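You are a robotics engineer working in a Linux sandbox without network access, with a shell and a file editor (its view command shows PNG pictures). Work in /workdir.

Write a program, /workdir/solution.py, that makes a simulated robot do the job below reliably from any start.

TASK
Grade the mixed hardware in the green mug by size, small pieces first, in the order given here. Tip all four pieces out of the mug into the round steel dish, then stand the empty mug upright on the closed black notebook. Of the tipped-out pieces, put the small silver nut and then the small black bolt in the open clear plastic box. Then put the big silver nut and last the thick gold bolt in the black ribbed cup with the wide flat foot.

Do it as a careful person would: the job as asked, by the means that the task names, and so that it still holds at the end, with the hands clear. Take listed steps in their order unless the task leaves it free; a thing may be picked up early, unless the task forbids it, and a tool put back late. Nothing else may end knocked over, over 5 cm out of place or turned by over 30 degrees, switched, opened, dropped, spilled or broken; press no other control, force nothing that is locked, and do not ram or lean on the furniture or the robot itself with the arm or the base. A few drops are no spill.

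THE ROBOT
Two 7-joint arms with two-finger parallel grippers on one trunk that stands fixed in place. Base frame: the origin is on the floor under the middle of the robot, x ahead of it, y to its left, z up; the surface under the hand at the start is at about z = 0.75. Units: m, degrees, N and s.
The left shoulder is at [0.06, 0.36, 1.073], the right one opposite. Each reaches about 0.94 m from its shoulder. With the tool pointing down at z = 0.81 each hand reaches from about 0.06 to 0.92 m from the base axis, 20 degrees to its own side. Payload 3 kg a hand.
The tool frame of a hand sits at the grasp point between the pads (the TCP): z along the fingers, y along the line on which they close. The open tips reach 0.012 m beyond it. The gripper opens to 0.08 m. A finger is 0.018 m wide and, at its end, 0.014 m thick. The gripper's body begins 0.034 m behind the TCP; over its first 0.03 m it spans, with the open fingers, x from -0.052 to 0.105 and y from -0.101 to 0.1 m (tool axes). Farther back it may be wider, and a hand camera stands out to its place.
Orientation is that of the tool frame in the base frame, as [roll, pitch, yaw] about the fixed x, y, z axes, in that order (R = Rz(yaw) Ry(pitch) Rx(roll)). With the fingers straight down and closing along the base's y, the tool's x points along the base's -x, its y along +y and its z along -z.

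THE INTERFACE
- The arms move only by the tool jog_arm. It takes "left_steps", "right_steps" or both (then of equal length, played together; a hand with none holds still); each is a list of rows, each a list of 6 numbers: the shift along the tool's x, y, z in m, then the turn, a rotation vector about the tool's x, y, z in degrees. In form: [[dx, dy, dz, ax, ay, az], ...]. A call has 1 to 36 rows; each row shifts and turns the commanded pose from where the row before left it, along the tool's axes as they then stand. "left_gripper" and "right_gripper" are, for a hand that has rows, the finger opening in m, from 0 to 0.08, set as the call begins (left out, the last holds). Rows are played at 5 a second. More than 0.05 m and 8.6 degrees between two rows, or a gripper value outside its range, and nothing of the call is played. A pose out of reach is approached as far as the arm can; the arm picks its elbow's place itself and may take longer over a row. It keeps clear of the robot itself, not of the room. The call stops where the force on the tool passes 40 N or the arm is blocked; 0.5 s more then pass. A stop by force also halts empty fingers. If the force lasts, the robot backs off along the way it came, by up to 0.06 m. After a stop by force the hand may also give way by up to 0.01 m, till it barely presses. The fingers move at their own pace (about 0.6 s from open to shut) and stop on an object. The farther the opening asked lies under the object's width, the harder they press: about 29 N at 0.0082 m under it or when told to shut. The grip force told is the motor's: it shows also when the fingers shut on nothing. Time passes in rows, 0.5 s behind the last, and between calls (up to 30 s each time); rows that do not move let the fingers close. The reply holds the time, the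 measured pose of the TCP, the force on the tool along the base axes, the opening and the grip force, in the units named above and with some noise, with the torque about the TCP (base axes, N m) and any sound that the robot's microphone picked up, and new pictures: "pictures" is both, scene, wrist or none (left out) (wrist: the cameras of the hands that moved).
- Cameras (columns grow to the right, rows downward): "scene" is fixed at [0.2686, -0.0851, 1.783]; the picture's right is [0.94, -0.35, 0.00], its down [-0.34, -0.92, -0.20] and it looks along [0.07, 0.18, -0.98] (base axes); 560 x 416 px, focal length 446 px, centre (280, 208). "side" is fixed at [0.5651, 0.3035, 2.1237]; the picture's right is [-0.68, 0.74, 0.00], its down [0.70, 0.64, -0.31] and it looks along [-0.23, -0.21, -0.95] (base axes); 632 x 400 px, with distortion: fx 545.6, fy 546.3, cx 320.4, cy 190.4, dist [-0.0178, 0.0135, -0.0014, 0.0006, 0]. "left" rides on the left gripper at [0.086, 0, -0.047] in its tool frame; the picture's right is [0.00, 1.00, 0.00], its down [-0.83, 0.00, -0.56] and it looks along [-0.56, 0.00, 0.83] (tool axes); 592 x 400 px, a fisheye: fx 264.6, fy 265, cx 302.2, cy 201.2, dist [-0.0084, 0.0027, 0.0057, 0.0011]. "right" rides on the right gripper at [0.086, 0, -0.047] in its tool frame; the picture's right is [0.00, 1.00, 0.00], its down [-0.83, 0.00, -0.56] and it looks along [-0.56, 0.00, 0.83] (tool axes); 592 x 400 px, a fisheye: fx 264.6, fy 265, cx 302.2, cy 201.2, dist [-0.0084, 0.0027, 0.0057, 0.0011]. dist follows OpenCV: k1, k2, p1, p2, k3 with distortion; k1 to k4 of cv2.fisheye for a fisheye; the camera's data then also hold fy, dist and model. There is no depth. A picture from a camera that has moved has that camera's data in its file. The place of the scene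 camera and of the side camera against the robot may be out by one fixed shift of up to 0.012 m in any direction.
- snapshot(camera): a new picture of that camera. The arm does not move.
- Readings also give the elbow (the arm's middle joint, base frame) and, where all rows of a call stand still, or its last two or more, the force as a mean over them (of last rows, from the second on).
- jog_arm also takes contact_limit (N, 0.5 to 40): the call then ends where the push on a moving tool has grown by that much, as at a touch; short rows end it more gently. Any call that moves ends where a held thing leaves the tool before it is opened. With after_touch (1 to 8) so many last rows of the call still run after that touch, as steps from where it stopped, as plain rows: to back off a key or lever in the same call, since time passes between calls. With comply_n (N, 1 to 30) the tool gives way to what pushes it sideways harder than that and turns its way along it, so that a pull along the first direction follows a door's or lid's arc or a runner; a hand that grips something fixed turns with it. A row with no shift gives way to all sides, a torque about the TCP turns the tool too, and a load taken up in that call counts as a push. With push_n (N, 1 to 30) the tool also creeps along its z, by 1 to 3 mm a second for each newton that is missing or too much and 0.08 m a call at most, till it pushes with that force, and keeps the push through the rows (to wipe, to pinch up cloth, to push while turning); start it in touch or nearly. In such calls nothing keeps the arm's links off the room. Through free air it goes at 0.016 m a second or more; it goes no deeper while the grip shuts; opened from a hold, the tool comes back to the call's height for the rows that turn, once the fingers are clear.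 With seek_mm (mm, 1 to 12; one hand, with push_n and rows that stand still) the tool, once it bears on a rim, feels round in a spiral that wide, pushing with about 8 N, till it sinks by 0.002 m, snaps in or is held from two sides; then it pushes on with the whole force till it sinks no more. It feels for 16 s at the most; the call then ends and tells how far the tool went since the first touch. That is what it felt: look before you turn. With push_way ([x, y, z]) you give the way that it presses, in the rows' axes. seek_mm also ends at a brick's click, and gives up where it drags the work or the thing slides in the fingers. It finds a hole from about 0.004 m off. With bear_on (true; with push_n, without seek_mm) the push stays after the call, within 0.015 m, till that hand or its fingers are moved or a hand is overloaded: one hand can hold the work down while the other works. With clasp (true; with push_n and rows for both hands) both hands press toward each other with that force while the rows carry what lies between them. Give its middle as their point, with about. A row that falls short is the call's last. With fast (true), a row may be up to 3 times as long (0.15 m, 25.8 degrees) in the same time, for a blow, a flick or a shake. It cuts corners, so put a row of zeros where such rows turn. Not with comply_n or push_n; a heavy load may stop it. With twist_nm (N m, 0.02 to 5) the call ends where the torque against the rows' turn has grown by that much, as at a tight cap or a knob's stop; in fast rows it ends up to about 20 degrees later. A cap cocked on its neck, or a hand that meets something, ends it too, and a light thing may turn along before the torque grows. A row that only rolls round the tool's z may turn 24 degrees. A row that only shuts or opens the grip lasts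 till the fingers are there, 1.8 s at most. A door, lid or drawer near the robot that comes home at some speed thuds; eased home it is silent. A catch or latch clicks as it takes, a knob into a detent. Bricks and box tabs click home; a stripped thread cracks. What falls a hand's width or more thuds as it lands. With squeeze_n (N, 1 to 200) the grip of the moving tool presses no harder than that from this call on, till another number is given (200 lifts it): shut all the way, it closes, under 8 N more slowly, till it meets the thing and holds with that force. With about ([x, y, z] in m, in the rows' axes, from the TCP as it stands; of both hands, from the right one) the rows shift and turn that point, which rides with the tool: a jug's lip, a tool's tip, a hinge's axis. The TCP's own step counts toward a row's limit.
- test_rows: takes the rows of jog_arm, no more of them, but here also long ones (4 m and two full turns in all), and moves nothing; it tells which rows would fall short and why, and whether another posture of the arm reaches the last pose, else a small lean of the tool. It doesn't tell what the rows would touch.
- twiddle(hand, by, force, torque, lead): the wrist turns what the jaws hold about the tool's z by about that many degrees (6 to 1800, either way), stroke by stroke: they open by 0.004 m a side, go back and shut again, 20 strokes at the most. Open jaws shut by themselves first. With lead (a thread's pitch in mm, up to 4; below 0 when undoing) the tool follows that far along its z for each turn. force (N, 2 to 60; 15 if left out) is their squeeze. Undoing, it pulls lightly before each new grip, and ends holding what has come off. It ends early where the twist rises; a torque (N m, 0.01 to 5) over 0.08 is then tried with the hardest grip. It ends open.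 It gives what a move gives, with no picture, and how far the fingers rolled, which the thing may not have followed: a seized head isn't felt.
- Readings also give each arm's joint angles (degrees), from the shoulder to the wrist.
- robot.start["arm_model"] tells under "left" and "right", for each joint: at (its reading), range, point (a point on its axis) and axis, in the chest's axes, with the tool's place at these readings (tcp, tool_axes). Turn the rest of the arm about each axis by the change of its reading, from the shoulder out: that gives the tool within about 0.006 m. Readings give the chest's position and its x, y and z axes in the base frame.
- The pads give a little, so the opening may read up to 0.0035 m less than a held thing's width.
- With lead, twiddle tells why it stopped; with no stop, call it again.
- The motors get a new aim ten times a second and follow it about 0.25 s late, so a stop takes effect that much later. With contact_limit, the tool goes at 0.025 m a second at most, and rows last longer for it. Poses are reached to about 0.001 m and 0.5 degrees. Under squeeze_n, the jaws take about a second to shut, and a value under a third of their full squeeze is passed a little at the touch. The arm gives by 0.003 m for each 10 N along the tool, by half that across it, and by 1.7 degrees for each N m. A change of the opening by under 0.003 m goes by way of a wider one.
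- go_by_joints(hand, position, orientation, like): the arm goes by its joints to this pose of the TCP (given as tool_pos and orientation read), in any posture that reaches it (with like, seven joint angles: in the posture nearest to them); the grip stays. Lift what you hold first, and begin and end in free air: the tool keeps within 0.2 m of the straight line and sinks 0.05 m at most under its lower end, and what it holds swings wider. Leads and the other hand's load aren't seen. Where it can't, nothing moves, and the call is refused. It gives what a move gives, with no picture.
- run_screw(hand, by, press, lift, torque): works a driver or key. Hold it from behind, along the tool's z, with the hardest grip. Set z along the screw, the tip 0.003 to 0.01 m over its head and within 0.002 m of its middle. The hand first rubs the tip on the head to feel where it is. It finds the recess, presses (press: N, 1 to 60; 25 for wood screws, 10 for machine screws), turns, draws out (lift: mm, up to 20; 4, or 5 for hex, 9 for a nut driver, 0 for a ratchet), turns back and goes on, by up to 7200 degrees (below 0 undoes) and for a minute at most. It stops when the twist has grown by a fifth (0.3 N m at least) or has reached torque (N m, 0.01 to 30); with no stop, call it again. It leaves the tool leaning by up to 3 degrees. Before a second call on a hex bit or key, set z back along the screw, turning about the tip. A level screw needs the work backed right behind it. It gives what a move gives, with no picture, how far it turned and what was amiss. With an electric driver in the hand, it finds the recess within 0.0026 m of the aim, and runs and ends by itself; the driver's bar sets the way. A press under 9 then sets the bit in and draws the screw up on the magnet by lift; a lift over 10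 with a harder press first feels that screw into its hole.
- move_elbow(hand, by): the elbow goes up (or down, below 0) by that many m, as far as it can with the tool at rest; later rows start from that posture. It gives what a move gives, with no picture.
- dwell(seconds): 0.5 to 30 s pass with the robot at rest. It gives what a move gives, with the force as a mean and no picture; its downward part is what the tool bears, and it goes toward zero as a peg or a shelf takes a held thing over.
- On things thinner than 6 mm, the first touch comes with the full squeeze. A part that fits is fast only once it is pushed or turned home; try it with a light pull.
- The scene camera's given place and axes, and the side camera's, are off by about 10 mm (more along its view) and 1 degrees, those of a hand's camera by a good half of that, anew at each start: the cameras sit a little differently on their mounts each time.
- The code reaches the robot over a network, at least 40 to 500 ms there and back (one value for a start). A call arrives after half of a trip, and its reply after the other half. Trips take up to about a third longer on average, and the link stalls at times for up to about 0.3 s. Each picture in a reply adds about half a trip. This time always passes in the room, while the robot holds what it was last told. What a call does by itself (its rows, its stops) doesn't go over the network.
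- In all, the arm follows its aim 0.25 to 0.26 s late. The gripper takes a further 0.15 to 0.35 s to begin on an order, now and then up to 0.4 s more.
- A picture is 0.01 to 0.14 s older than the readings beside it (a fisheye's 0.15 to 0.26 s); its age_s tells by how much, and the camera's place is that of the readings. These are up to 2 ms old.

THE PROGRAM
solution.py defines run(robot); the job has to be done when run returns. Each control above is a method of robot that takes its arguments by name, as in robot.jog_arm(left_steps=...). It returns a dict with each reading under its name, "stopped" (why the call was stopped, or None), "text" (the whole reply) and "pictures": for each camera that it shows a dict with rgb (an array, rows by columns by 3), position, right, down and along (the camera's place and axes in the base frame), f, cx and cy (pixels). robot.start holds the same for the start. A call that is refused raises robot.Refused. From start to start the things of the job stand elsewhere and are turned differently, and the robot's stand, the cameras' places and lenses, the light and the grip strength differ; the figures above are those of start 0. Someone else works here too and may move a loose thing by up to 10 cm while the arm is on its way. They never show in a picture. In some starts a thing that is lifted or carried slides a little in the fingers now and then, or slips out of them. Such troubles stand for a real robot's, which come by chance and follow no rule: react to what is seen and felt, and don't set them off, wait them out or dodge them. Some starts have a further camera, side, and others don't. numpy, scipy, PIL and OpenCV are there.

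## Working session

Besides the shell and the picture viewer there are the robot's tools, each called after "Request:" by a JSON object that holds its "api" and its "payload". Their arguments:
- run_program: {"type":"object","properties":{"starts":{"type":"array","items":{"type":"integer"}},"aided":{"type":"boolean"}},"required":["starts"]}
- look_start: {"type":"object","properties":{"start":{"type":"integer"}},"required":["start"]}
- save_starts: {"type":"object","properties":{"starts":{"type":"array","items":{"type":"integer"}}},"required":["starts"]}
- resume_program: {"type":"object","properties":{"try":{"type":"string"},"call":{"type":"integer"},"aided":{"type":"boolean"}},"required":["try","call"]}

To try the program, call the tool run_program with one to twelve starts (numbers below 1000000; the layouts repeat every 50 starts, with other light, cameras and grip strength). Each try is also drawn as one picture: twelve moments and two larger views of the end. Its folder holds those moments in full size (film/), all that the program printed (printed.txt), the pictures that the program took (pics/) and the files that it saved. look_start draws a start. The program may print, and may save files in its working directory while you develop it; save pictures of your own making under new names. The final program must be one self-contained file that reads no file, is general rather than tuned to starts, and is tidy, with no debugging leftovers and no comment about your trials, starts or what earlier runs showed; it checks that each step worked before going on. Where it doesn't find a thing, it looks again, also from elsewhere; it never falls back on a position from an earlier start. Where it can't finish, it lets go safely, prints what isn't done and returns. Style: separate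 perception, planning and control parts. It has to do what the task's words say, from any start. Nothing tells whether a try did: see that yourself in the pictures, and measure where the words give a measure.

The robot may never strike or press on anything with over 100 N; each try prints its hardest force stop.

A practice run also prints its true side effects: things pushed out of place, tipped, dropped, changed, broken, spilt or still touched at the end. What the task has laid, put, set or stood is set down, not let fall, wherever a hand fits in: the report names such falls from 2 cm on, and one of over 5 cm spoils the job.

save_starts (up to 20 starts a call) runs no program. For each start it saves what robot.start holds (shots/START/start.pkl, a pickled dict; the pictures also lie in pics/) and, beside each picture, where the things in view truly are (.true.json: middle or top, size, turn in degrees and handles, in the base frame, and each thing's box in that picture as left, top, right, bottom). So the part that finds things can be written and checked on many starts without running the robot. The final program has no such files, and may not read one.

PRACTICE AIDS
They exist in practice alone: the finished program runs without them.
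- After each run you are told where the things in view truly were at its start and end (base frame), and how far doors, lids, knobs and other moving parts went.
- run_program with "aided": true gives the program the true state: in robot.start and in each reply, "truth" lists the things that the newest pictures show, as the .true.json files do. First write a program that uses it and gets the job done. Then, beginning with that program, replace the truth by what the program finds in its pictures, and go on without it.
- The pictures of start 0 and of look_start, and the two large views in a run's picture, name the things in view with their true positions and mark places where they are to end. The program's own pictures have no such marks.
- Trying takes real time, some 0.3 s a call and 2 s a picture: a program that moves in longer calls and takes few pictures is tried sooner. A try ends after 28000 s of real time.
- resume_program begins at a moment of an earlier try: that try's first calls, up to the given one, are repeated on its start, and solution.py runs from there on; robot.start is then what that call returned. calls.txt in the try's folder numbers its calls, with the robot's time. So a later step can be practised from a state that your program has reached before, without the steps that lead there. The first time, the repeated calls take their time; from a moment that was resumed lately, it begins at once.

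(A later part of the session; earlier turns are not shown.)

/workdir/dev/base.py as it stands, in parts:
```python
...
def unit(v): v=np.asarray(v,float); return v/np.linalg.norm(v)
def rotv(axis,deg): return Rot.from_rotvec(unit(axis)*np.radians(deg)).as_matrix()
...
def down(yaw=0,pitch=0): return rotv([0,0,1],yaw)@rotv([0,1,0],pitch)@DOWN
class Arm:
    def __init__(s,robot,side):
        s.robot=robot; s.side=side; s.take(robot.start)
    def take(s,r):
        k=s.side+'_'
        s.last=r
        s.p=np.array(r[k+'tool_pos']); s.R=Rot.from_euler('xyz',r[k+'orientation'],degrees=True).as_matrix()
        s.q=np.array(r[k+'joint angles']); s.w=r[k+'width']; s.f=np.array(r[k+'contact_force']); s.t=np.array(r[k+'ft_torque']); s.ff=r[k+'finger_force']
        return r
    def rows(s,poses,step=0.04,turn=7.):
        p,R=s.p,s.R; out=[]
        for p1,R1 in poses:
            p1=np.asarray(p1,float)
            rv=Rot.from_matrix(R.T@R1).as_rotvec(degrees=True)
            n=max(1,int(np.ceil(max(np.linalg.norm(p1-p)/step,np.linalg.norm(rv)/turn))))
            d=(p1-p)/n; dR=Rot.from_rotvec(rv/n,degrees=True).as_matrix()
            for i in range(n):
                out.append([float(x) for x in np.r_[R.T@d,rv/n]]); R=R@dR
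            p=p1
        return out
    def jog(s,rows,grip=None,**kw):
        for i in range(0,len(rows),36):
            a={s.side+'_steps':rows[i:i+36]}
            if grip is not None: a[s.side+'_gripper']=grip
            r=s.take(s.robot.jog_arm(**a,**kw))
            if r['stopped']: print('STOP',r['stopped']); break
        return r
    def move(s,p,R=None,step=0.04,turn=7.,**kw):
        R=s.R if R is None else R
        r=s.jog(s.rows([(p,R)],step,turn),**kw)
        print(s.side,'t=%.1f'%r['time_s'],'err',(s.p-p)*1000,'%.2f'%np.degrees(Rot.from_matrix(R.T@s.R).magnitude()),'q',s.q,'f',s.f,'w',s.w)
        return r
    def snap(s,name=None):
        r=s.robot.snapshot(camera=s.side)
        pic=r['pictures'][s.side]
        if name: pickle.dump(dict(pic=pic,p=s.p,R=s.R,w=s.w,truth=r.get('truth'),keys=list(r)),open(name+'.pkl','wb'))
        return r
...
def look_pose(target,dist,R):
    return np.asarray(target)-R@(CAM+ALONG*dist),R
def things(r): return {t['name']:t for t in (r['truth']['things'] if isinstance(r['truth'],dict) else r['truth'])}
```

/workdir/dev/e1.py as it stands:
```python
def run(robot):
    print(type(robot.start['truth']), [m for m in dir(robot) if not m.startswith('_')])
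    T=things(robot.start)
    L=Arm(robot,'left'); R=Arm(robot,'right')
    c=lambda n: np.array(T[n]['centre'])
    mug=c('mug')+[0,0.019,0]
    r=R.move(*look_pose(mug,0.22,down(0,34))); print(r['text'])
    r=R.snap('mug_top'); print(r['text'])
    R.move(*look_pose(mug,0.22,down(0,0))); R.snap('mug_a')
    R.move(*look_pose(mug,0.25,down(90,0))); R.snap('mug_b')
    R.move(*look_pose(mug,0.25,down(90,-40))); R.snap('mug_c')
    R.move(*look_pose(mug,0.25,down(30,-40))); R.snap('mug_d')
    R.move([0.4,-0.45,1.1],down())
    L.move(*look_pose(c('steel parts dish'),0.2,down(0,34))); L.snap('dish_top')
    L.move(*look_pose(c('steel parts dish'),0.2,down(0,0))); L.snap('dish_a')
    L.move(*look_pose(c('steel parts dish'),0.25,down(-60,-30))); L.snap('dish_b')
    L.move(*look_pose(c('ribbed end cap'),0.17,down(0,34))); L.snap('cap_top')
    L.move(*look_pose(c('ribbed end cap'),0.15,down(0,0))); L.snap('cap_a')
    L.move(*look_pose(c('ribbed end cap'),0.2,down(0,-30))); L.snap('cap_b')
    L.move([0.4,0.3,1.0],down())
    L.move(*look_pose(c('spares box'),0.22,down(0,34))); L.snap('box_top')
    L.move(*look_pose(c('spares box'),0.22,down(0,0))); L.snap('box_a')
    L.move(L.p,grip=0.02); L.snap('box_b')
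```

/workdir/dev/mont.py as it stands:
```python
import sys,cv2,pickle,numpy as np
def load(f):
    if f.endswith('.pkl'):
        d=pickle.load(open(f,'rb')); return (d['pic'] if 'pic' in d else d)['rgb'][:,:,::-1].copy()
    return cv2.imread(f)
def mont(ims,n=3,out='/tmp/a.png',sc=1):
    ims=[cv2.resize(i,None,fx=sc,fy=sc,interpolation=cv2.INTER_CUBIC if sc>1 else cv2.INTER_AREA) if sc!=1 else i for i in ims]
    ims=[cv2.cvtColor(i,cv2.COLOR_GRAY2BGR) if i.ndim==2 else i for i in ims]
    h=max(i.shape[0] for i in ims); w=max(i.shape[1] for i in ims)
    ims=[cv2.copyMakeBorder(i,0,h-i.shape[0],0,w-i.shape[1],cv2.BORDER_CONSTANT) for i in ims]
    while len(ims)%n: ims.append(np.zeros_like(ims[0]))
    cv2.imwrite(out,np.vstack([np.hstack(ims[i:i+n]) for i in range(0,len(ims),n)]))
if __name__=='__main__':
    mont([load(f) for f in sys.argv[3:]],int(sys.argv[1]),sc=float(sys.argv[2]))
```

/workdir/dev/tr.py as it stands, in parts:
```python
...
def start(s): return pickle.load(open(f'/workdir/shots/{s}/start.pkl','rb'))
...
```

View /tmp/a.png

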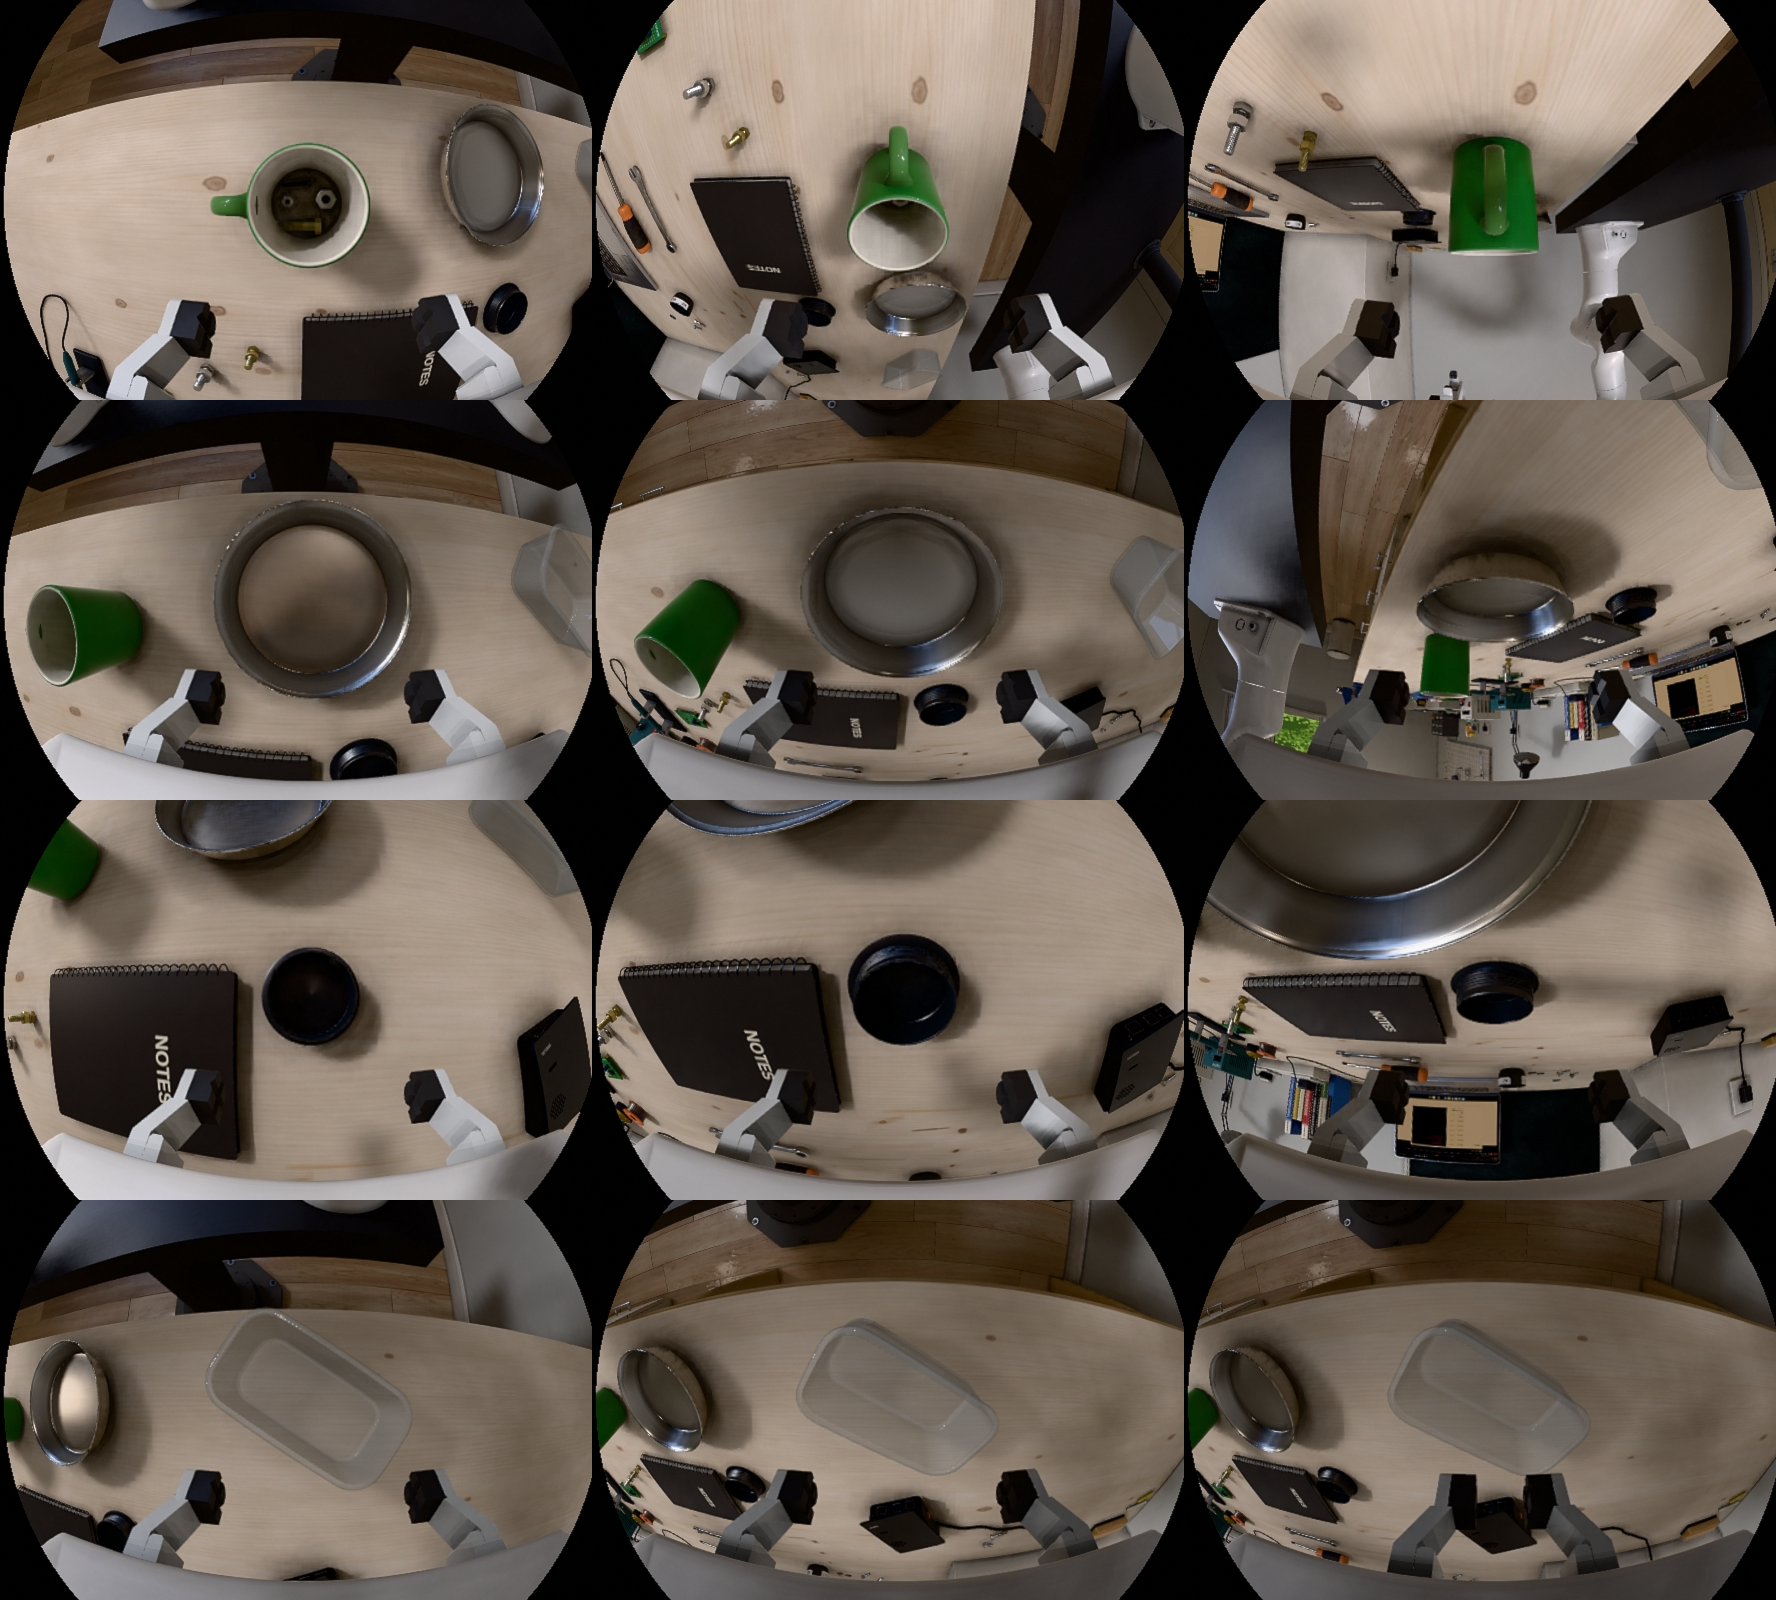

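```bash
cd /workdir; python3 - <<'E'
s=open('dev/base.py').read()
s=s.replace("s.side=side; s.take(robot.start)","s.side=side; s.take(robot.start); s.cp,s.cR=s.p.copy(),s.R.copy()")
s=s.replace("p,R=s.p,s.R; out=[]","p,R=s.cp,s.cR; out=[]")
s=s.replace("""            if r['stopped']: print('STOP',r['stopped']); break
""","""            for row in rows[i:i+36]:
                s.cp=s.cp+s.cR@np.array(row[:3]); s.cR=s.cR@Rot.from_rotvec(row[3:],degrees=True).as_matrix()
            if r['stopped']:
                print('STOP',r['stopped']); s.cp,s.cR=s.p.copy(),s.R.copy(); break
""")
s=s.replace("R=s.R if R is None else R","R=s.cR if R is None else R")
s+='''
def frame(z,x):
    z=unit(z); x=unit(np.asarray(x,float)-z*np.dot(x,z)); return np.c_[x,np.cross(z,x),z]
def show(robot,names,cam='scene'):
    T=things(robot.snapshot(camera=cam))
    for n in names:
        if n in T: print('   ',n,T[n]['centre'],'yaw',T[n].get('yaw'),'tilt',T[n].get('tilt'),T[n].get('foot_top_z'),T[n].get('handles',''))
    return T
PIECES=['six-millimetre nut','short five-millimetre bolt','ten-millimetre nut','short eight-millimetre bolt']
'''
open('dev/base.py','w').write(s)
E
cat > dev/e2.py <<'E'
def run(robot):
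    T=things(robot.start)
    L=Arm(robot,'left'); R=Arm(robot,'right')
    c=lambda n: np.array(T[n]['centre'])
    mug=c('mug')+[0,0.019,0]; dish=c('steel parts dish')
    R.move(*look_pose(mug+[0,-0.03,0],0.2,down(0,-10))); R.snap('mug_side')
    for i in range(2):
        R.take(robot.dwell(seconds=1)); print('dwell err',(R.p-R.cp)*1000,R.f,R.t)
    R.move([0.4,-0.4,1.0],down(-45))
    a=np.radians(20); G=frame([0,np.cos(a),-np.sin(a)],[0,0,1])
    g=np.array([mug[0],mug[1]-0.068,0.812])
    R.move(g-G[:,2]*0.07+[0,0,0.06],G,grip=0.04)
    R.move(g-G[:,2]*0.05,G); R.snap('pre')
    R.move(g,G,step=0.01)
    R.take(robot.dwell(seconds=1)); print('dwell err',(R.p-R.cp)*1000,R.f,R.t)
    R.jog([[0]*6]*5,grip=0.0); print(R.w,R.ff,R.f,R.t); R.snap('grasp')
    show(robot,['mug'],'right')
    R.move(g+[0,0,0.06],G,step=0.01)
    R.take(robot.dwell(seconds=2)); print('dwell err',(R.p-R.cp)*1000,R.f,R.t,R.w,R.ff); R.snap('lift')
    show(robot,['mug'],'right')
    R.take(robot.dwell(seconds=10)); print('dwell err',(R.p-R.cp)*1000,R.f,R.t,R.w,R.ff)
    show(robot,['mug'],'right')
    lip0=np.array([mug[0],mug[1]+0.039,0.845])
    def pose(th):
        Q=rotv([-1,0,0],th); t=np.radians(th)
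        back=0.05
        z=0.802+0.095*np.cos(t) if th<=90 else 0.802+back*np.cos(t)/np.sin(t)*1
        z=max(z,0.775)
        lip=np.array([dish[0],dish[1]-0.02,z])
        return lip+Q@(g-lip0),Q@G
    R.move(*pose(0),step=0.02)
    for th in (45,80,90,100,110,120,130):
        prev={45:0,80:45}.get(th,th-10)
        r=R.jog(R.rows([pose(t) for t in np.arange(prev+2.5,th+0.1,2.5)]))
        print(th,'err',(R.p-R.cp)*1000,R.q,R.f,R.t,[l for l in r['text'].split('\n') if 'sound' in l or 'hear' in l])
        show(robot,['mug']+PIECES,'right')
    R.jog(R.rows([pose(t) for t in np.arange(125,-0.1,-5)]))
    show(robot,['mug']+PIECES,'right')
    nb=c('notebook')
    R.move(g+[nb[0]-mug[0],nb[1]-mug[1],0.06],G,step=0.02)
    R.move(g+[nb[0]-mug[0],nb[1]-mug[1],0.005],G,step=0.005,contact_limit=4); print(R.last['text'])
    R.jog([[0]*6]*5,grip=0.05)
    R.move(R.cp-G[:,2]*0.05); R.move(R.cp+[0,-0.1,0.2])
    L.move(*look_pose(dish,0.15,down(0,34))); L.snap('dish')
    show(robot,['mug']+PIECES,'left')
E
cat dev/base.py dev/e2.py > solution.py
```

```text
(no output)
```

Request:
{"api": "run_program", "payload": {"starts": [0], "aided": true}}

```text
start 0: the program ran to its end; ended at 73 s after 44 calls; force stops 1, the hardest at 43 N; side effects: mug tipped; picture: runs/004_start0/film.png
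truly, at the start (base frame, m): mug middle [0.4, -0.198, 0.797], turned -90.0 degrees; steel parts dish middle [0.37, 0.024, 0.771], turned 33.0 degrees; notebook middle [0.592, -0.081, 0.756], turned -1.0 degrees; spares box middle [0.363, 0.316, 0.78], turned 57.0 degrees; short five-millimetre bolt middle [0.381, -0.189, 0.76], turned -85.0 degrees; ten-millimetre nut middle [0.396, -0.162, 0.761], turned -90.0 degrees; ribbed end cap middle [0.54, 0.079, 0.762], turned -100.0 degrees; short eight-millimetre bolt middle [0.421, -0.184, 0.762], turned -90.0 degrees; vented controller lid middle [0.609, 0.328, 0.784], turned -61.0 degrees; yellow bolt middle [0.565, -0.24, 0.768], turned -78.0 degrees; yellow nut middle [0.565, -0.24, 0.764], turned -78.0 degrees; big silver bolt middle [0.6, -0.3, 0.771], turned -78.0 degrees; big silver nut middle [0.6, -0.3, 0.765], turned -78.0 degrees; black controller box middle [0.616, 0.331, 0.766], turned -69.0 degrees
truly, at the end (base frame, m): mug middle [0.326, -0.202, 0.781], turned -46.0 degrees; steel parts dish middle [0.37, 0.024, 0.771], turned 33.0 degrees; notebook middle [0.592, -0.081, 0.756], turned -1.0 degrees; spares box middle [0.363, 0.316, 0.78], turned 57.0 degrees; short five-millimetre bolt middle [0.337, -0.162, 0.761], turned -40.0 degrees; ribbed end cap middle [0.54, 0.079, 0.762], turned -100.0 degrees; big silver bolt middle [0.6, -0.3, 0.771], turned -78.0 degrees; big silver nut middle [0.6, -0.3, 0.765], turned -78.0 degrees; yellow bolt middle [0.565, -0.24, 0.768], turned -78.0 degrees; yellow nut middle [0.565, -0.24, 0.764], turned -78.0 degrees; green circuit board middle [0.68, -0.4, 0.76], turned -82.0 degrees; soldering iron middle [0.694, -0.515, 0.793], turned -90.0 degrees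; vented controller lid middle [0.609, 0.328, 0.784], turned -61.0 degrees; soldering iron rest middle [0.7, -0.515, 0.778], turned -90.0 degrees; black controller box middle [0.616, 0.331, 0.766], turned -69.0 degrees; solder reel middle [0.815, -0.44, 0.762], turned -80.0 degrees
0.837] yaw 20.0 tilt 108 [0.822, 0.852] 
    ten-millimetre nut [0.363, -0.055, 0.825] yaw 140.0 tilt 105 [0.813, 0.838] 
    short eight-millimetre bolt [0.374, -0.049, 0.833] yaw 132.0 tilt 109 [0.813, 0.852] 
STOP stopped in row 26 (right hand): the force on the tool passed its limit at 43 N (the readings are from after the stop); the commanded pose is now the measured one
    mug [0.37, -0.109, 0.818] yaw -92.0 tilt 36 [0.743, 0.892] [[0.368, -0.147, 0.855]]
    short five-millimetre bolt [0.358, -0.106, 0.769] yaw -58.0 tilt 128 [0.757, 0.782] 
    ten-millimetre nut [0.366, -0.096, 0.763] yaw -112.0 tilt 36 [0.753, 0.774] 
    short eight-millimetre bolt [0.376, -0.101, 0.772] yaw -109.0 tilt 43 [0.754, 0.79] 
right t=61.7 err [-1.8 -0.4  1.9] 0.38 q [-122.5  -48.7  121.9  122.4  108.3  102.1   33.8] f [-0.9  1.   0.6] w 0.0
right t=64.8 err [-0.8 -0.5  1.7] 0.50 q [-126.4  -55.2  127.1  119.3  112.2  102.7   30.5] f [-0.4 -0.3 -0.2] w 0.0
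time_s: 64.8
left_tool_pos: [0.4896, 0.1658, 1.1279]
left_orientation: [-180.0, 0.0, 180.0]
left_contact_force: [0.4, -0.2, 0.1]
left_ft_torque: [-0.01, 0.01, -0.03]
left_width: 0.0801
left_finger_force: 0.1
left_joint angles: [14.8, -15.5, 8.7, 126.9, 2.5, 68.5, 22.3]
left_elbow: [0.0509, 0.3504, 1.3997]
right_tool_pos: [0.5912, -0.1495, 0.8187]
right_orientation: [178.7, -70.0, 91.0]
right_contact_force: [-0.4, -0.3, -0.2]
right_ft_torque: [-0.01, -0.01, -0.02]
right_width: 0.0
right_finger_force: 22.4
right_joint angles: [-126.4, -55.2, 127.1, 119.3, 112.2, 102.7, 30.5]
right_elbow: [0.2854, -0.1674, 1.2124]
right joints allow a turn about the tool's z of: [90.0, -260.0]
chest position: [0.0002, 0.0, 1.0731]
chest axes: [[1.0, 0.0, 0.0], [0.0, 1.0, 0.0], [0.0, 0.0, 1.0]]
stops so far: 1, the hardest at 43 N
right t=68.0 err [-0.2    -2.2154  1.299 ] 0.50 q [-129.7  -54.9  123.8  120.   107.8  106.9   29.2] f [-0.4  0.4 -0.2] w 0.05
right t=70.0 err [-2.1    -4.6154  1.899 ] 0.54 q [-126.1  -37.5  101.3  120.5   88.3  114.9   39.7] f [-0.1 -0.3  0.5] w 0.05
left t=72.5 err [-1.7621 -0.1     3.5568] 0.32 q [ 21.9  26.9  15.7 119.2  14.3  63.   27.8] f [ 1.   0.4 -0.6] w 0.0801
    mug [0.326, -0.202, 0.781] yaw -46.0 tilt 89 [0.719, 0.842] [[0.354, -0.243, 0.757]]
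    short five-millimetre bolt [0.337, -0.162, 0.761] yaw -40.0 tilt 16 [0.753, 0.769] 
    ten-millimetre nut [0.313, -0.181, 0.765] yaw -1.0 tilt 71 [0.754, 0.776] 
    short eight-millimetre bolt [0.329, -0.182, 0.76] yaw 63.0 tilt 36 [0.749, 0.772]
```

```bash
cd /workdir; head -64 runs/004_start0/printed.txt | cut -c1-200; cd runs/004_start0;  python3 ../../dev/mont.py 2 1 mug_side.pkl pre.pkl grasp.pkl lift.pkl
```

```text
right t=2.0 err [ 0.4018 -1.4     0.7905] 0.24 q [ 10.5 -24.3  23.3 173.7  10.7  20.8  23.1] f [ 0.1 -1.2 -0.4] w 0.0798
dwell err [ 0.6018 -1.1     1.0905] [ 0.   0.2 -1.2] [-0.01 -0.02  0.  ]
dwell err [ 0.6018 -1.1     1.1905] [-1.1 -0.3 -0.5] [0.03 0.01 0.03]
right t=7.5 err [-1.9 -0.7  0.1] 0.14 q [-15.1 -32.3   8.6 160.9   6.1  51.3  33.4] f [-0.3 -0.1  0.3] w 0.0798
right t=10.6 err [0.9    0.5785 0.1586] 0.23 q [-11.9   7.4  -8.8 152.2  64.4  79.1  18.9] f [-1.4  0.6  1.4] w 0.0396
right t=11.6 err [ 1.2    -0.4154 -0.201 ] 0.31 q [-10.6  20.1  -6.2 148.9  70.7  75.5  10.1] f [-1.  -0.4  1. ] w 0.0396
right t=13.4 err [-0.8 -1.5 -0.5] 0.20 q [ -7.2  22.5  -1.9 149.7  78.5  72.    7.9] f [-0.4 -0.2  0.1] w 0.0396
dwell err [-0.8 -1.8 -0.4] [ 0.5 -0.5 -0.2] [ 0.02  0.   -0.04]
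0.0138 29.1 [-1.  -0.1 -0.5] [ 0.02  0.06 -0.01]
    mug [0.4, -0.198, 0.797] yaw -90.0 tilt 0 [0.75, 0.845] [[0.399, -0.252, 0.805]]
right t=19.8 err [-1.7  0.1 -0.7] 0.25 q [ -7.1  10.   -2.3 154.4  75.6  73.5  16.1] f [ 0.3  0.7 -3.4] w 0.0138
dwell err [-1.6  0.1 -0.8] [ 0.  -0.2 -4. ] [-0.11  0.01 -0.01] 0.0138 28.8
    mug [0.398, -0.225, 0.814] yaw -90.0 tilt 25 [0.747, 0.882] [[0.399, -0.27, 0.844]]
dwell err [-1.6  0.1 -0.8] [-0.3  0.9 -3.2] [-0.12  0.02  0.04] 0.0138 28.9
    mug [0.398, -0.225, 0.814] yaw -90.0 tilt 25 [0.747, 0.882] [[0.399, -0.27, 0.844]]
right t=35.8 err [-0.7  0.7  2.4] 0.32 q [  6.    9.4  11.7 157.1 101.9  64.4  13.9] f [-1.2 -3.8  4.1] w 0.0142
45 err [-0.1     0.6949  0.699 ] [ 13.4 -12.   27.4 158.5  60.8  27.9  77.2] [ 0.   0.4 -4. ] [ 0.05  0.   -0.01] []
    mug [0.37, -0.105, 0.86] yaw -90.0 tilt 53 [0.785, 0.935] [[0.37, -0.131, 0.907]]
    six-millimetre nut [0.365, -0.118, 0.814] yaw -33.0 tilt 53 [0.807, 0.822] 
    short five-millimetre bolt [0.355, -0.117, 0.814] yaw -50.0 tilt 131 [0.8, 0.827] 
    ten-millimetre nut [0.363, -0.109, 0.805] yaw -117.0 tilt 53 [0.793, 0.817] 
    short eight-millimetre bolt [0.374, -0.111, 0.814] yaw -113.0 tilt 58 [0.794, 0.834] 
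80 err [-1.1     0.279   0.8594] [-41.2 -25.3  90.2 142.   25.1  48.6 118.9] [-0.1 -0.9 -2.9] [ 0.05 -0.05 -0.02] []
    mug [0.369, -0.067, 0.861] yaw -90.0 tilt 55 [0.787, 0.936] [[0.369, -0.092, 0.91]]
    six-millimetre nut [0.364, -0.082, 0.816] yaw -32.0 tilt 55 [0.809, 0.824] 
    short five-millimetre bolt [0.354, -0.081, 0.816] yaw -49.0 tilt 131 [0.802, 0.83] 
    ten-millimetre nut [0.362, -0.073, 0.806] yaw -118.0 tilt 55 [0.794, 0.818] 
    short eight-millimetre bolt [0.373, -0.075, 0.816] yaw -114.0 tilt 60 [0.796, 0.836] 
90 err [0.  0.1 0. ] [-49.4 -37.9  99.7 133.5  27.9  59.5 119. ] [-0.3  0.4 -2.4] [ 0.08 -0.02  0.  ] []
    mug [0.37, -0.059, 0.856] yaw -90.0 tilt 65 [0.783, 0.929] [[0.37, -0.075, 0.908]]
    six-millimetre nut [0.365, -0.082, 0.814] yaw -24.0 tilt 65 [0.806, 0.822] 
    short five-millimetre bolt [0.355, -0.081, 0.813] yaw -42.0 tilt 128 [0.799, 0.828] 
    ten-millimetre nut [0.363, -0.075, 0.803] yaw -126.0 tilt 65 [0.79, 0.815] 
    short eight-millimetre bolt [0.374, -0.075, 0.812] yaw -122.0 tilt 70 [0.792, 0.832] 
100 err [-0.3     0.0183 -0.0885] [-53.2 -50.2 103.  124.   29.4  71.5 118.5] [-0.1 -1.2 -3.2] [0.15 0.05 0.02] []
    mug [0.37, -0.049, 0.857] yaw -89.0 tilt 75 [0.789, 0.926] [[0.37, -0.055, 0.911]]
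    six-millimetre nut [0.365, -0.078, 0.82] yaw -15.0 tilt 75 [0.812, 0.828] 
    short five-millimetre bolt [0.355, -0.077, 0.819] yaw -31.0 tilt 124 [0.805, 0.833] 
    ten-millimetre nut [0.363, -0.073, 0.807] yaw -139.0 tilt 75 [0.795, 0.82] 
    short eight-millimetre bolt [0.374, -0.072, 0.817] yaw -136.0 tilt 80 [0.797, 0.837] 
110 err [-0.6     0.9137 -0.4353] [-57.  -61.1 105.2 113.5  29.4  82.8 118.9] [ 0.  -1.1 -3.4] [0.19 0.01 0.01] []
    mug [0.37, -0.036, 0.856] yaw -89.0 tilt 85 [0.794, 0.918] [[0.37, -0.033, 0.91]]
    six-millimetre nut [0.365, -0.071, 0.824] yaw -5.0 tilt 85 [0.816, 0.832] 
    short five-millimetre bolt [0.355, -0.07, 0.823] yaw -16.0 tilt 119 [0.808, 0.838] 
    ten-millimetre nut [0.363, -0.068, 0.811] yaw -163.0 tilt 85 [0.799, 0.823] 
    short eight-millimetre bolt [0.374, -0.065, 0.82] yaw -165.0 tilt 89 [0.801, 0.839] 
120 err [-0.3    -0.0212  1.0353] [-60.7 -71.  106.1 102.4  28.8  93.6 118.5] [ 0.1  0.4 -3. ] [0.21 0.   0.03] []
    mug [0.37, -0.024, 0.854] yaw 86.0 tilt 95 [0.792, 0.916] [[0.37, -0.012, 0.907]]
    six-millimetre nut [0.365, -0.064, 0.829] yaw 6.0 tilt 95 [0.821, 0.837] 
    short five-millimetre bolt [0.355, -0.063, 0.827] yaw 2.0 tilt 113 [0.812, 0.843] 
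    ten-millimetre nut [0.363, -0.063, 0.815] yaw 166.0 tilt 95 [0.803, 0.827] 
    short eight-millimetre bolt [0.374, -0.059, 0.824] yaw 156.0 tilt 99 [0.804, 0.843] 
130 err [-0.7     0.6012  0.5213] [-65.2 -79.  106.4  90.1  26.6 104.3 118.6] [ 0.5  0.  -2.9] [0.23 0.03 0.04] []
    mug [0.37, -0.009, 0.857] yaw 89.0 tilt 104 [0.789, 0.925] [[0.37, 0.012, 0.907]]
    six-millimetre nut [0.365, -0.053, 0.838] yaw 16.0 tilt 106 [0.83, 0.846] 
    short five-millimetre bolt [0.355, -0.052, 0.837] yaw 20.0 tilt 108 [0.822, 0.852] 
    ten-millimetre nut [0.363, -0.055, 0.825] yaw 140.0 tilt 105 [0.813, 0.838] 
    short eight-millimetre bolt [0.374, -0.049, 0.833] yaw 132.0 tilt 109 [0.813, 0.852] 
STOP stopped in row 26 (right hand): the force on the tool passed its limit at 43 N (the readings are from after the stop); the commanded pose is now the measured one
    mug [0.37, -0.109, 0.818] yaw -92.0 tilt 36 [0.743, 0.892] [[0.368, -0.147, 0.855]]
    short five-millimetre bolt [0.358, -0.106, 0.769] yaw -58.0 tilt 128 [0.757, 0.782] 
    ten-millimetre nut [0.366, -0.096, 0.763] yaw -112.0 tilt 36 [0.753, 0.774] 
    short eight-millimetre bolt [0.376, -0.101, 0.772] yaw -109.0 tilt 43 [0.754, 0.79] 
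right t=61.7 err [-1.8 -0.4  1.9] 0.38 q [-122.5  -48.7  121.9  122.4  108.3  102.1   33.8] f [-0.9  1.   0.6] w 0.0
```

View /tmp/a.png

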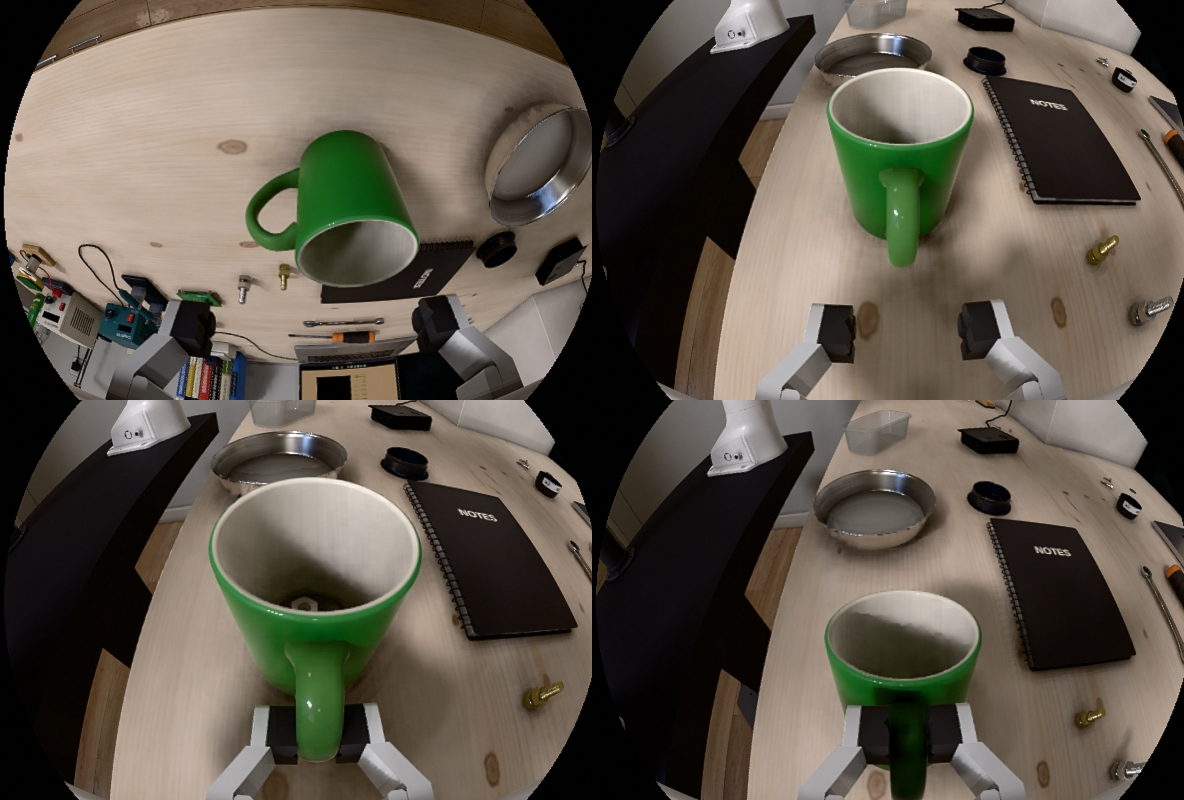

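```bash
cd /workdir
cat > dev/cam.py <<'E'
import numpy as np, cv2, pickle
from scipy.spatial.transform import Rotation as Rot
from scipy.optimize import least_squares
np.set_printoptions(precision=4,suppress=True,linewidth=160)
class View:
    def __init__(s,pic,fix=np.zeros(6)):
        s.pic=pic; s.rgb=pic['rgb']
        A=np.c_[pic['right'],pic['down'],pic['along']]
        u,_,vt=np.linalg.svd(A); s.A0=u@vt; s.p0=np.array(pic['position'])
        s.f=np.array([pic['f'],pic.get('fy',pic['f'])]); s.c=np.array([pic['cx'],pic['cy']]); s.k=np.array(pic['dist'])
        s.set(fix)
    def set(s,fix):
        s.p=s.p0+s.A0@fix[:3]; s.A=s.A0@Rot.from_rotvec(fix[3:6]).as_matrix()
    def project(s,P):
        q=(np.asarray(P)-s.p)@s.A; r=np.hypot(q[...,0],q[...,1])+1e-12; t=np.arctan2(r,q[...,2]); t2=t*t
        d=t*(1+t2*(s.k[0]+t2*(s.k[1]+t2*(s.k[2]+t2*s.k[3]))))
        return q[...,:2]*(d/r)[...,None]*s.f+s.c
    def local(s,uv):
        m=(np.asarray(uv,float)-s.c)/s.f; d=np.hypot(m[...,0],m[...,1])+1e-12; t=d.copy()
        for _ in range(5):
            t2=t*t; t=d/(1+t2*(s.k[0]+t2*(s.k[1]+t2*(s.k[2]+t2*s.k[3]))))
        return np.concatenate([m*(np.sin(t)/d)[...,None],np.cos(t)[...,None]],-1)
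    def rays(s,uv): return s.local(uv)@s.A.T
    def onz(s,uv,z):
        d=s.rays(uv); return s.p+d*((z-s.p[2])/d[...,2])[...,None]
    def sample(s,P,img=None):
        uv=s.project(P).astype(np.float32)
        return cv2.remap(s.rgb if img is None else img,uv[...,0],uv[...,1],cv2.INTER_CUBIC)
def plane(o,ex,ey,nx,ny):
    return np.asarray(o)+np.arange(nx)[None,:,None]*np.asarray(ex)+np.arange(ny)[:,None,None]*np.asarray(ey)
def ld(f): return pickle.load(open(f,'rb'))
E
cd dev; cat > t1.py <<'E'
from cam import *; from mont import mont; from tr import *
fs=['../runs/003_start0/%s.pkl'%n for n in ('mug_top','mug_a','mug_b','mug_c','mug_d')]+['../runs/004_start0/%s.pkl'%n for n in ('mug_side','pre')]
V=[View(ld(f)['pic']) for f in fs]+[View(start(0)['pictures']['right'])]
for f,v in zip(fs,V):
    d=ld(f); print(d['R'].T@(v.p-d['p']), (d['R'].T@v.A).ravel())
G=plane([0.15,-0.6,0.75],[0,0.0015,0],[0.0015,0,0],560,450)
mont([v.sample(G)[:,:,::-1] for v in V],4,sc=0.8)
E
python3 t1.py
```

```text
[ 0.0847  0.0001 -0.0474] [-0.0004 -0.826  -0.5636  1.     -0.0004 -0.0002 -0.     -0.5636  0.826 ]
[ 0.0852  0.0002 -0.0477] [ 0.0003 -0.8272 -0.562   1.      0.0005 -0.0002  0.0004 -0.562   0.8272]
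[ 0.0856 -0.0004 -0.0471] [-0.0016 -0.8269 -0.5623  1.     -0.0014 -0.0008 -0.0001 -0.5624  0.8269]
[ 0.0857 -0.0014 -0.0469] [ 0.0001 -0.8275 -0.5615  1.      0.0003 -0.0004  0.0005 -0.5615  0.8275]
[ 0.0853 -0.0006 -0.0468] [ 0.0006 -0.8268 -0.5624  1.      0.0004  0.0005 -0.0002 -0.5624  0.8268]
[ 0.0848  0.0005 -0.0471] [ 0.0005 -0.8267 -0.5627  1.      0.0008 -0.0002  0.0006 -0.5627  0.8267]
[ 0.0856  0.0014 -0.047 ] [-0.0009 -0.8263 -0.5633  1.     -0.0014  0.0005 -0.0012 -0.5633  0.8263]
```

View /tmp/a.png

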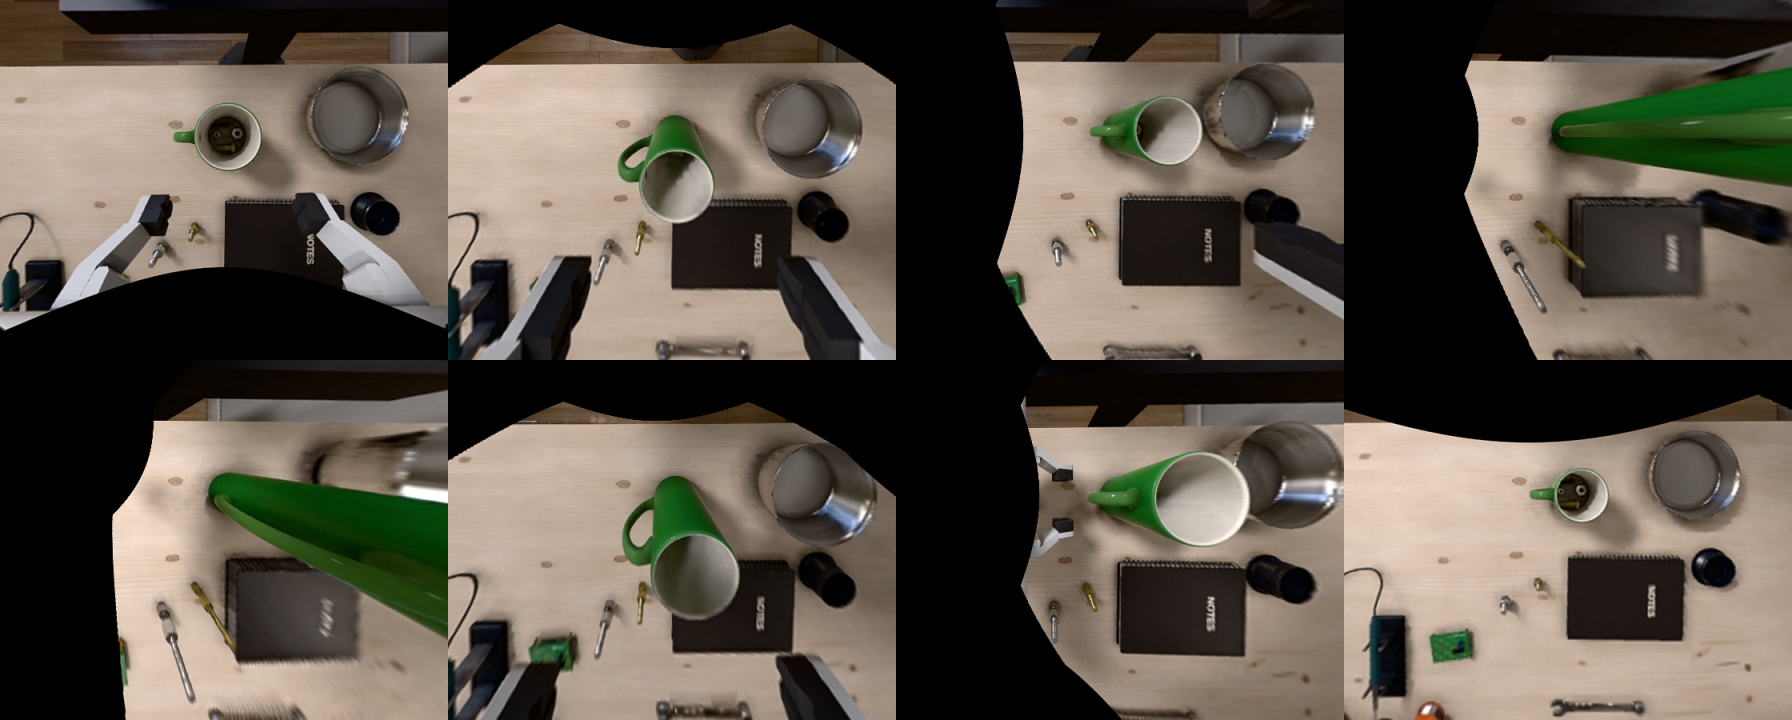

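```bash
cd /workdir/dev; cat > calib.py <<'E'
from cam import *
import itertools,time
def usable(v):
    h,w=v.rgb.shape[:2]; u,r=np.meshgrid(np.arange(w),np.arange(h))
    m=(np.hypot(u-v.c[0],r-v.c[1])<275)&(r>2)&(r<345)&(u>2)&(u<w-3)
    m&=~((r>250)&(np.abs(u-v.c[0])>60))
    return m.astype(np.uint8)
def texture(v,G,res):
    g=v.rgb.astype(np.float32).mean(2)
    if res>0.0012: g=cv2.GaussianBlur(g,(0,0),0.7)
    t=np.log(np.maximum(v.sample(G,g),0)+8)
    uv=v.project(G).astype(np.float32)
    ok=cv2.remap(usable(v),uv[...,0],uv[...,1],cv2.INTER_NEAREST)>0
    d=G-v.p; n=np.linalg.norm(d,axis=-1)
    ok&=(n*n/np.abs(d[...,2])<0.6)
    hp=cv2.GaussianBlur(t,(0,0),1.0)-cv2.GaussianBlur(t,(0,0),5.0)
    return t,hp,ok
def match(V,z,res,half,reach,flat):
    c=np.mean([v.onz(v.c,z) for v in V],0)
    n=int(0.7/res); G=plane([c[0]-0.35,c[1]-0.35,z],[res,0,0],[0,res,0],n,n)
    T=[texture(v,G,res) for v in V]
    k=np.ones((2*half+1,)*2,np.uint8); good=[]
    for t,hp,ok in T:
        g=cv2.erode(ok.astype(np.uint8),k)>0
        if flat: g&=(cv2.dilate(t,k)-cv2.erode(t,k))<0.6
        good.append(g)
    out=[]; m=half+reach
    for i,j in itertools.combinations(range(len(V)),2):
        for r in range(m,n-m,half):
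            for q in range(m,n-m,half):
                if not(good[i][r,q] and good[j][r,q]): continue
                s=cv2.matchTemplate(T[j][1][r-m:r+m+1,q-m:q+m+1],T[i][1][r-half:r+half+1,q-half:q+half+1],cv2.TM_CCOEFF_NORMED)
                a,b=np.unravel_index(s.argmax(),s.shape); pk=s[a,b]
                if pk<0.6 or min(a,b)<1 or max(a,b)>2*reach-1: continue
                g=np.array([s[a,b+1]-s[a,b-1],s[a+1,b]-s[a-1,b]])/2
                xy=(s[a+1,b+1]-s[a+1,b-1]-s[a-1,b+1]+s[a-1,b-1])/4
                H=-np.array([[s[a,b+1]+s[a,b-1]-2*pk,xy],[xy,s[a+1,b]+s[a-1,b]-2*pk]])
                w,E=np.linalg.eigh(H)
                if w[0]<=1e-4: continue
                d=np.clip(np.linalg.solve(H,g),-1,1)+[b-reach,a-reach]
                w=np.maximum(w-0.25*(1-pk),1e-5)/(1.03-pk)
                P=G[r,q]; Q=P+np.r_[d*res,0]
                out.append((i,j,V[i].local(V[i].project(P)),V[j].local(V[j].project(Q)),(E*np.sqrt(w)).T,P))
    return [np.array(x) for x in zip(*out)]
def calibrate(V,z0=0.75,zs=0.005,verbose=True):
    x=np.r_[np.zeros(6),z0]
    sig=np.array([0.006]*3+[0.012]*3+[zs]); x0=x.copy()
    p0=np.array([v.p0 for v in V]); A0=np.array([v.A0 for v in V])
    for res,half,reach,flat,scale in ((0.002,14,16,False,0.003),(0.001,18,8,True,0.001),(0.001,18,4,True,0.0004)):
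        t0=time.time()
        for v in V: v.set(x)
        I,J,a,b,W,P=match(V,x[6],res,half,reach,flat)
        def hit(x,I,a):
            p=p0[I]+A0[I]@x[:3]; d=np.einsum('nij,nj->ni',A0[I],a@Rot.from_rotvec(x[3:6]).as_matrix().T)
            return (p+d*((x[6]-p[:,2])/d[:,2])[:,None])[:,:2]
        def err(x): return np.einsum('nij,nj->ni',W,hit(x,I,a)-hit(x,J,b))
        for sc in (4*scale,2*scale,scale):
            s=least_squares(lambda x:np.r_[err(x).ravel()/sc,(x-x0)/sig],x,loss='cauchy',x_scale=sig); x=s.x
        e=np.linalg.norm(err(x),axis=1)
        cov=np.linalg.inv(s.jac.T@s.jac)
        if verbose: print(len(I),'inl',(e<scale).sum(),'med %.2f'%(np.median(e)*1e3),x[:3]*1e3,np.degrees(x[3:6]),x[6],'sd',np.sqrt(np.diag(cov))*[1e3,1e3,1e3,57,57,57,1e3],'%.1fs'%(time.time()-t0))
    for v in V: v.set(x)
    return x
E
cat > t1.py <<'E'
from calib import *; from mont import mont; from tr import *
fs=['../runs/003_start0/%s.pkl'%n for n in ('mug_top','mug_a','mug_b')]+['../runs/004_start0/%s.pkl'%n for n in ('mug_side','pre')]
V=[View(ld(f)['pic']) for f in fs]+[View(start(0)['pictures']['right'])]
calibrate(V[:3]+V[5:]); calibrate(V[1:5]); x=calibrate(V)
fs=['../runs/003_start0/%s.pkl'%n for n in ('dish_top','dish_a','dish_b','cap_top','cap_a','box_top','box_a')]
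U=[View(ld(f)['pic']) for f in fs]+[View(start(0)['pictures']['left'])]
xl=calibrate(U)
np.save('fix0.npy',np.array([xl,x]))
ims=[]
for v in (V[1],V[3]):
    G=plane([0.4,-0.27,0.86],[0,0.00025,0],[0,0,-0.00025],560,480)
    im=v.sample(G)[:,:,::-1].copy()
    for k in range(0,560,40): cv2.line(im,(k+4,0),(k+4,480),(255,0,0),1); cv2.putText(im,'%d'%(91-k/4-1),(k+5,12),0,0.4,(0,0,255))
    for k in range(0,480,40): cv2.line(im,(0,k),(560,k),(255,0,0),1); cv2.putText(im,'%d'%(860-k/4),(0,k),0,0.4,(0,0,255))
    ims.append(im)
G=plane([0.33,-0.27,0.845],[0,0.00025,0],[0.00025,0,0],560,560)
im=V[0].sample(G)[:,:,::-1].copy(); cv2.circle(im,(364,280),156,(0,0,255),1); ims.append(im)
mont(ims,3)
E
python3 t1.py
```

```text
261 inl 231 med 0.67 [-5.0189 -4.3489  8.0479] [-0.3165  0.2869  0.3851] 0.7485606887041093 sd [1.5359 1.1598 1.4983 0.2398 0.3201 0.2345 0.698 ] 0.3s
433 inl 426 med 0.17 [-4.9121 -5.1903  6.975 ] [-0.483   0.2125  0.4226] 0.7481086240948568 sd [0.4029 0.3319 0.4023 0.0649 0.0866 0.077  0.1479] 1.1s
409 inl 348 med 0.18 [-4.6832 -5.1967  6.9649] [-0.475   0.158   0.4584] 0.7480490080777302 sd [0.1999 0.1684 0.2156 0.0348 0.0438 0.0379 0.0717] 1.2s
174 inl 147 med 0.83 [ -2.8904 -12.2999   8.814 ] [-2.4954 -0.2391  0.0828] 0.7501280143350912 sd [1.8203 3.5755 3.158  0.7985 0.3418 0.5115 1.1965] 0.3s
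280 inl 260 med 0.23 [-5.3527 -3.126  -7.7649] [-0.9387  0.155   1.3157] 0.7526469140607818 sd [0.7326 0.9217 1.9878 0.1711 0.1586 0.2614 0.6761] 1.1s
264 inl 251 med 0.11 [-5.2203 -3.2881  0.6358] [-0.8662  0.2864  0.661 ] 0.7542277815344646 sd [0.3222 0.3457 0.6608 0.0637 0.0756 0.104  0.3885] 1.0s
525 inl 436 med 1.04 [-5.7358 -4.5423  6.2275] [-0.571   0.2181  0.4757] 0.7496248946296182 sd [1.1073 0.7814 1.1251 0.1713 0.2207 0.1608 0.5193] 0.4s
835 inl 649 med 0.50 [-6.4515 -7.3391  4.1021] [-0.9884  0.5732 -0.0433] 0.7481820795041493 sd [0.3442 0.2479 0.3079 0.0452 0.0739 0.0559 0.1616] 1.7s
821 inl 371 med 0.46 [-6.5237 -7.567   4.0132] [-1.0139  0.6096 -0.0892] 0.7480213663181534 sd [0.1712 0.122  0.1616 0.0233 0.0392 0.0309 0.0855] 1.9s
497 inl 392 med 1.16 [-5.4269  3.1976 -7.2298] [ 0.5389 -0.2586 -0.4555] 0.7516704728603132 sd [1.277  0.9049 0.8471 0.0988 0.1336 0.111  0.5862] 0.6s
738 inl 575 med 0.47 [-4.5868  5.9004 -8.0341] [ 0.3436 -0.4356 -0.3851] 0.7507913181151544 sd [0.2914 0.2945 0.2766 0.0328 0.0882 0.0232 0.1341] 2.2s
684 inl 381 med 0.32 [-4.6151  6.0767 -8.3201] [ 0.3667 -0.4074 -0.4408] 0.7509285408032068 sd [0.1414 0.1352 0.1312 0.0174 0.0433 0.0094 0.0615] 2.0s
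```

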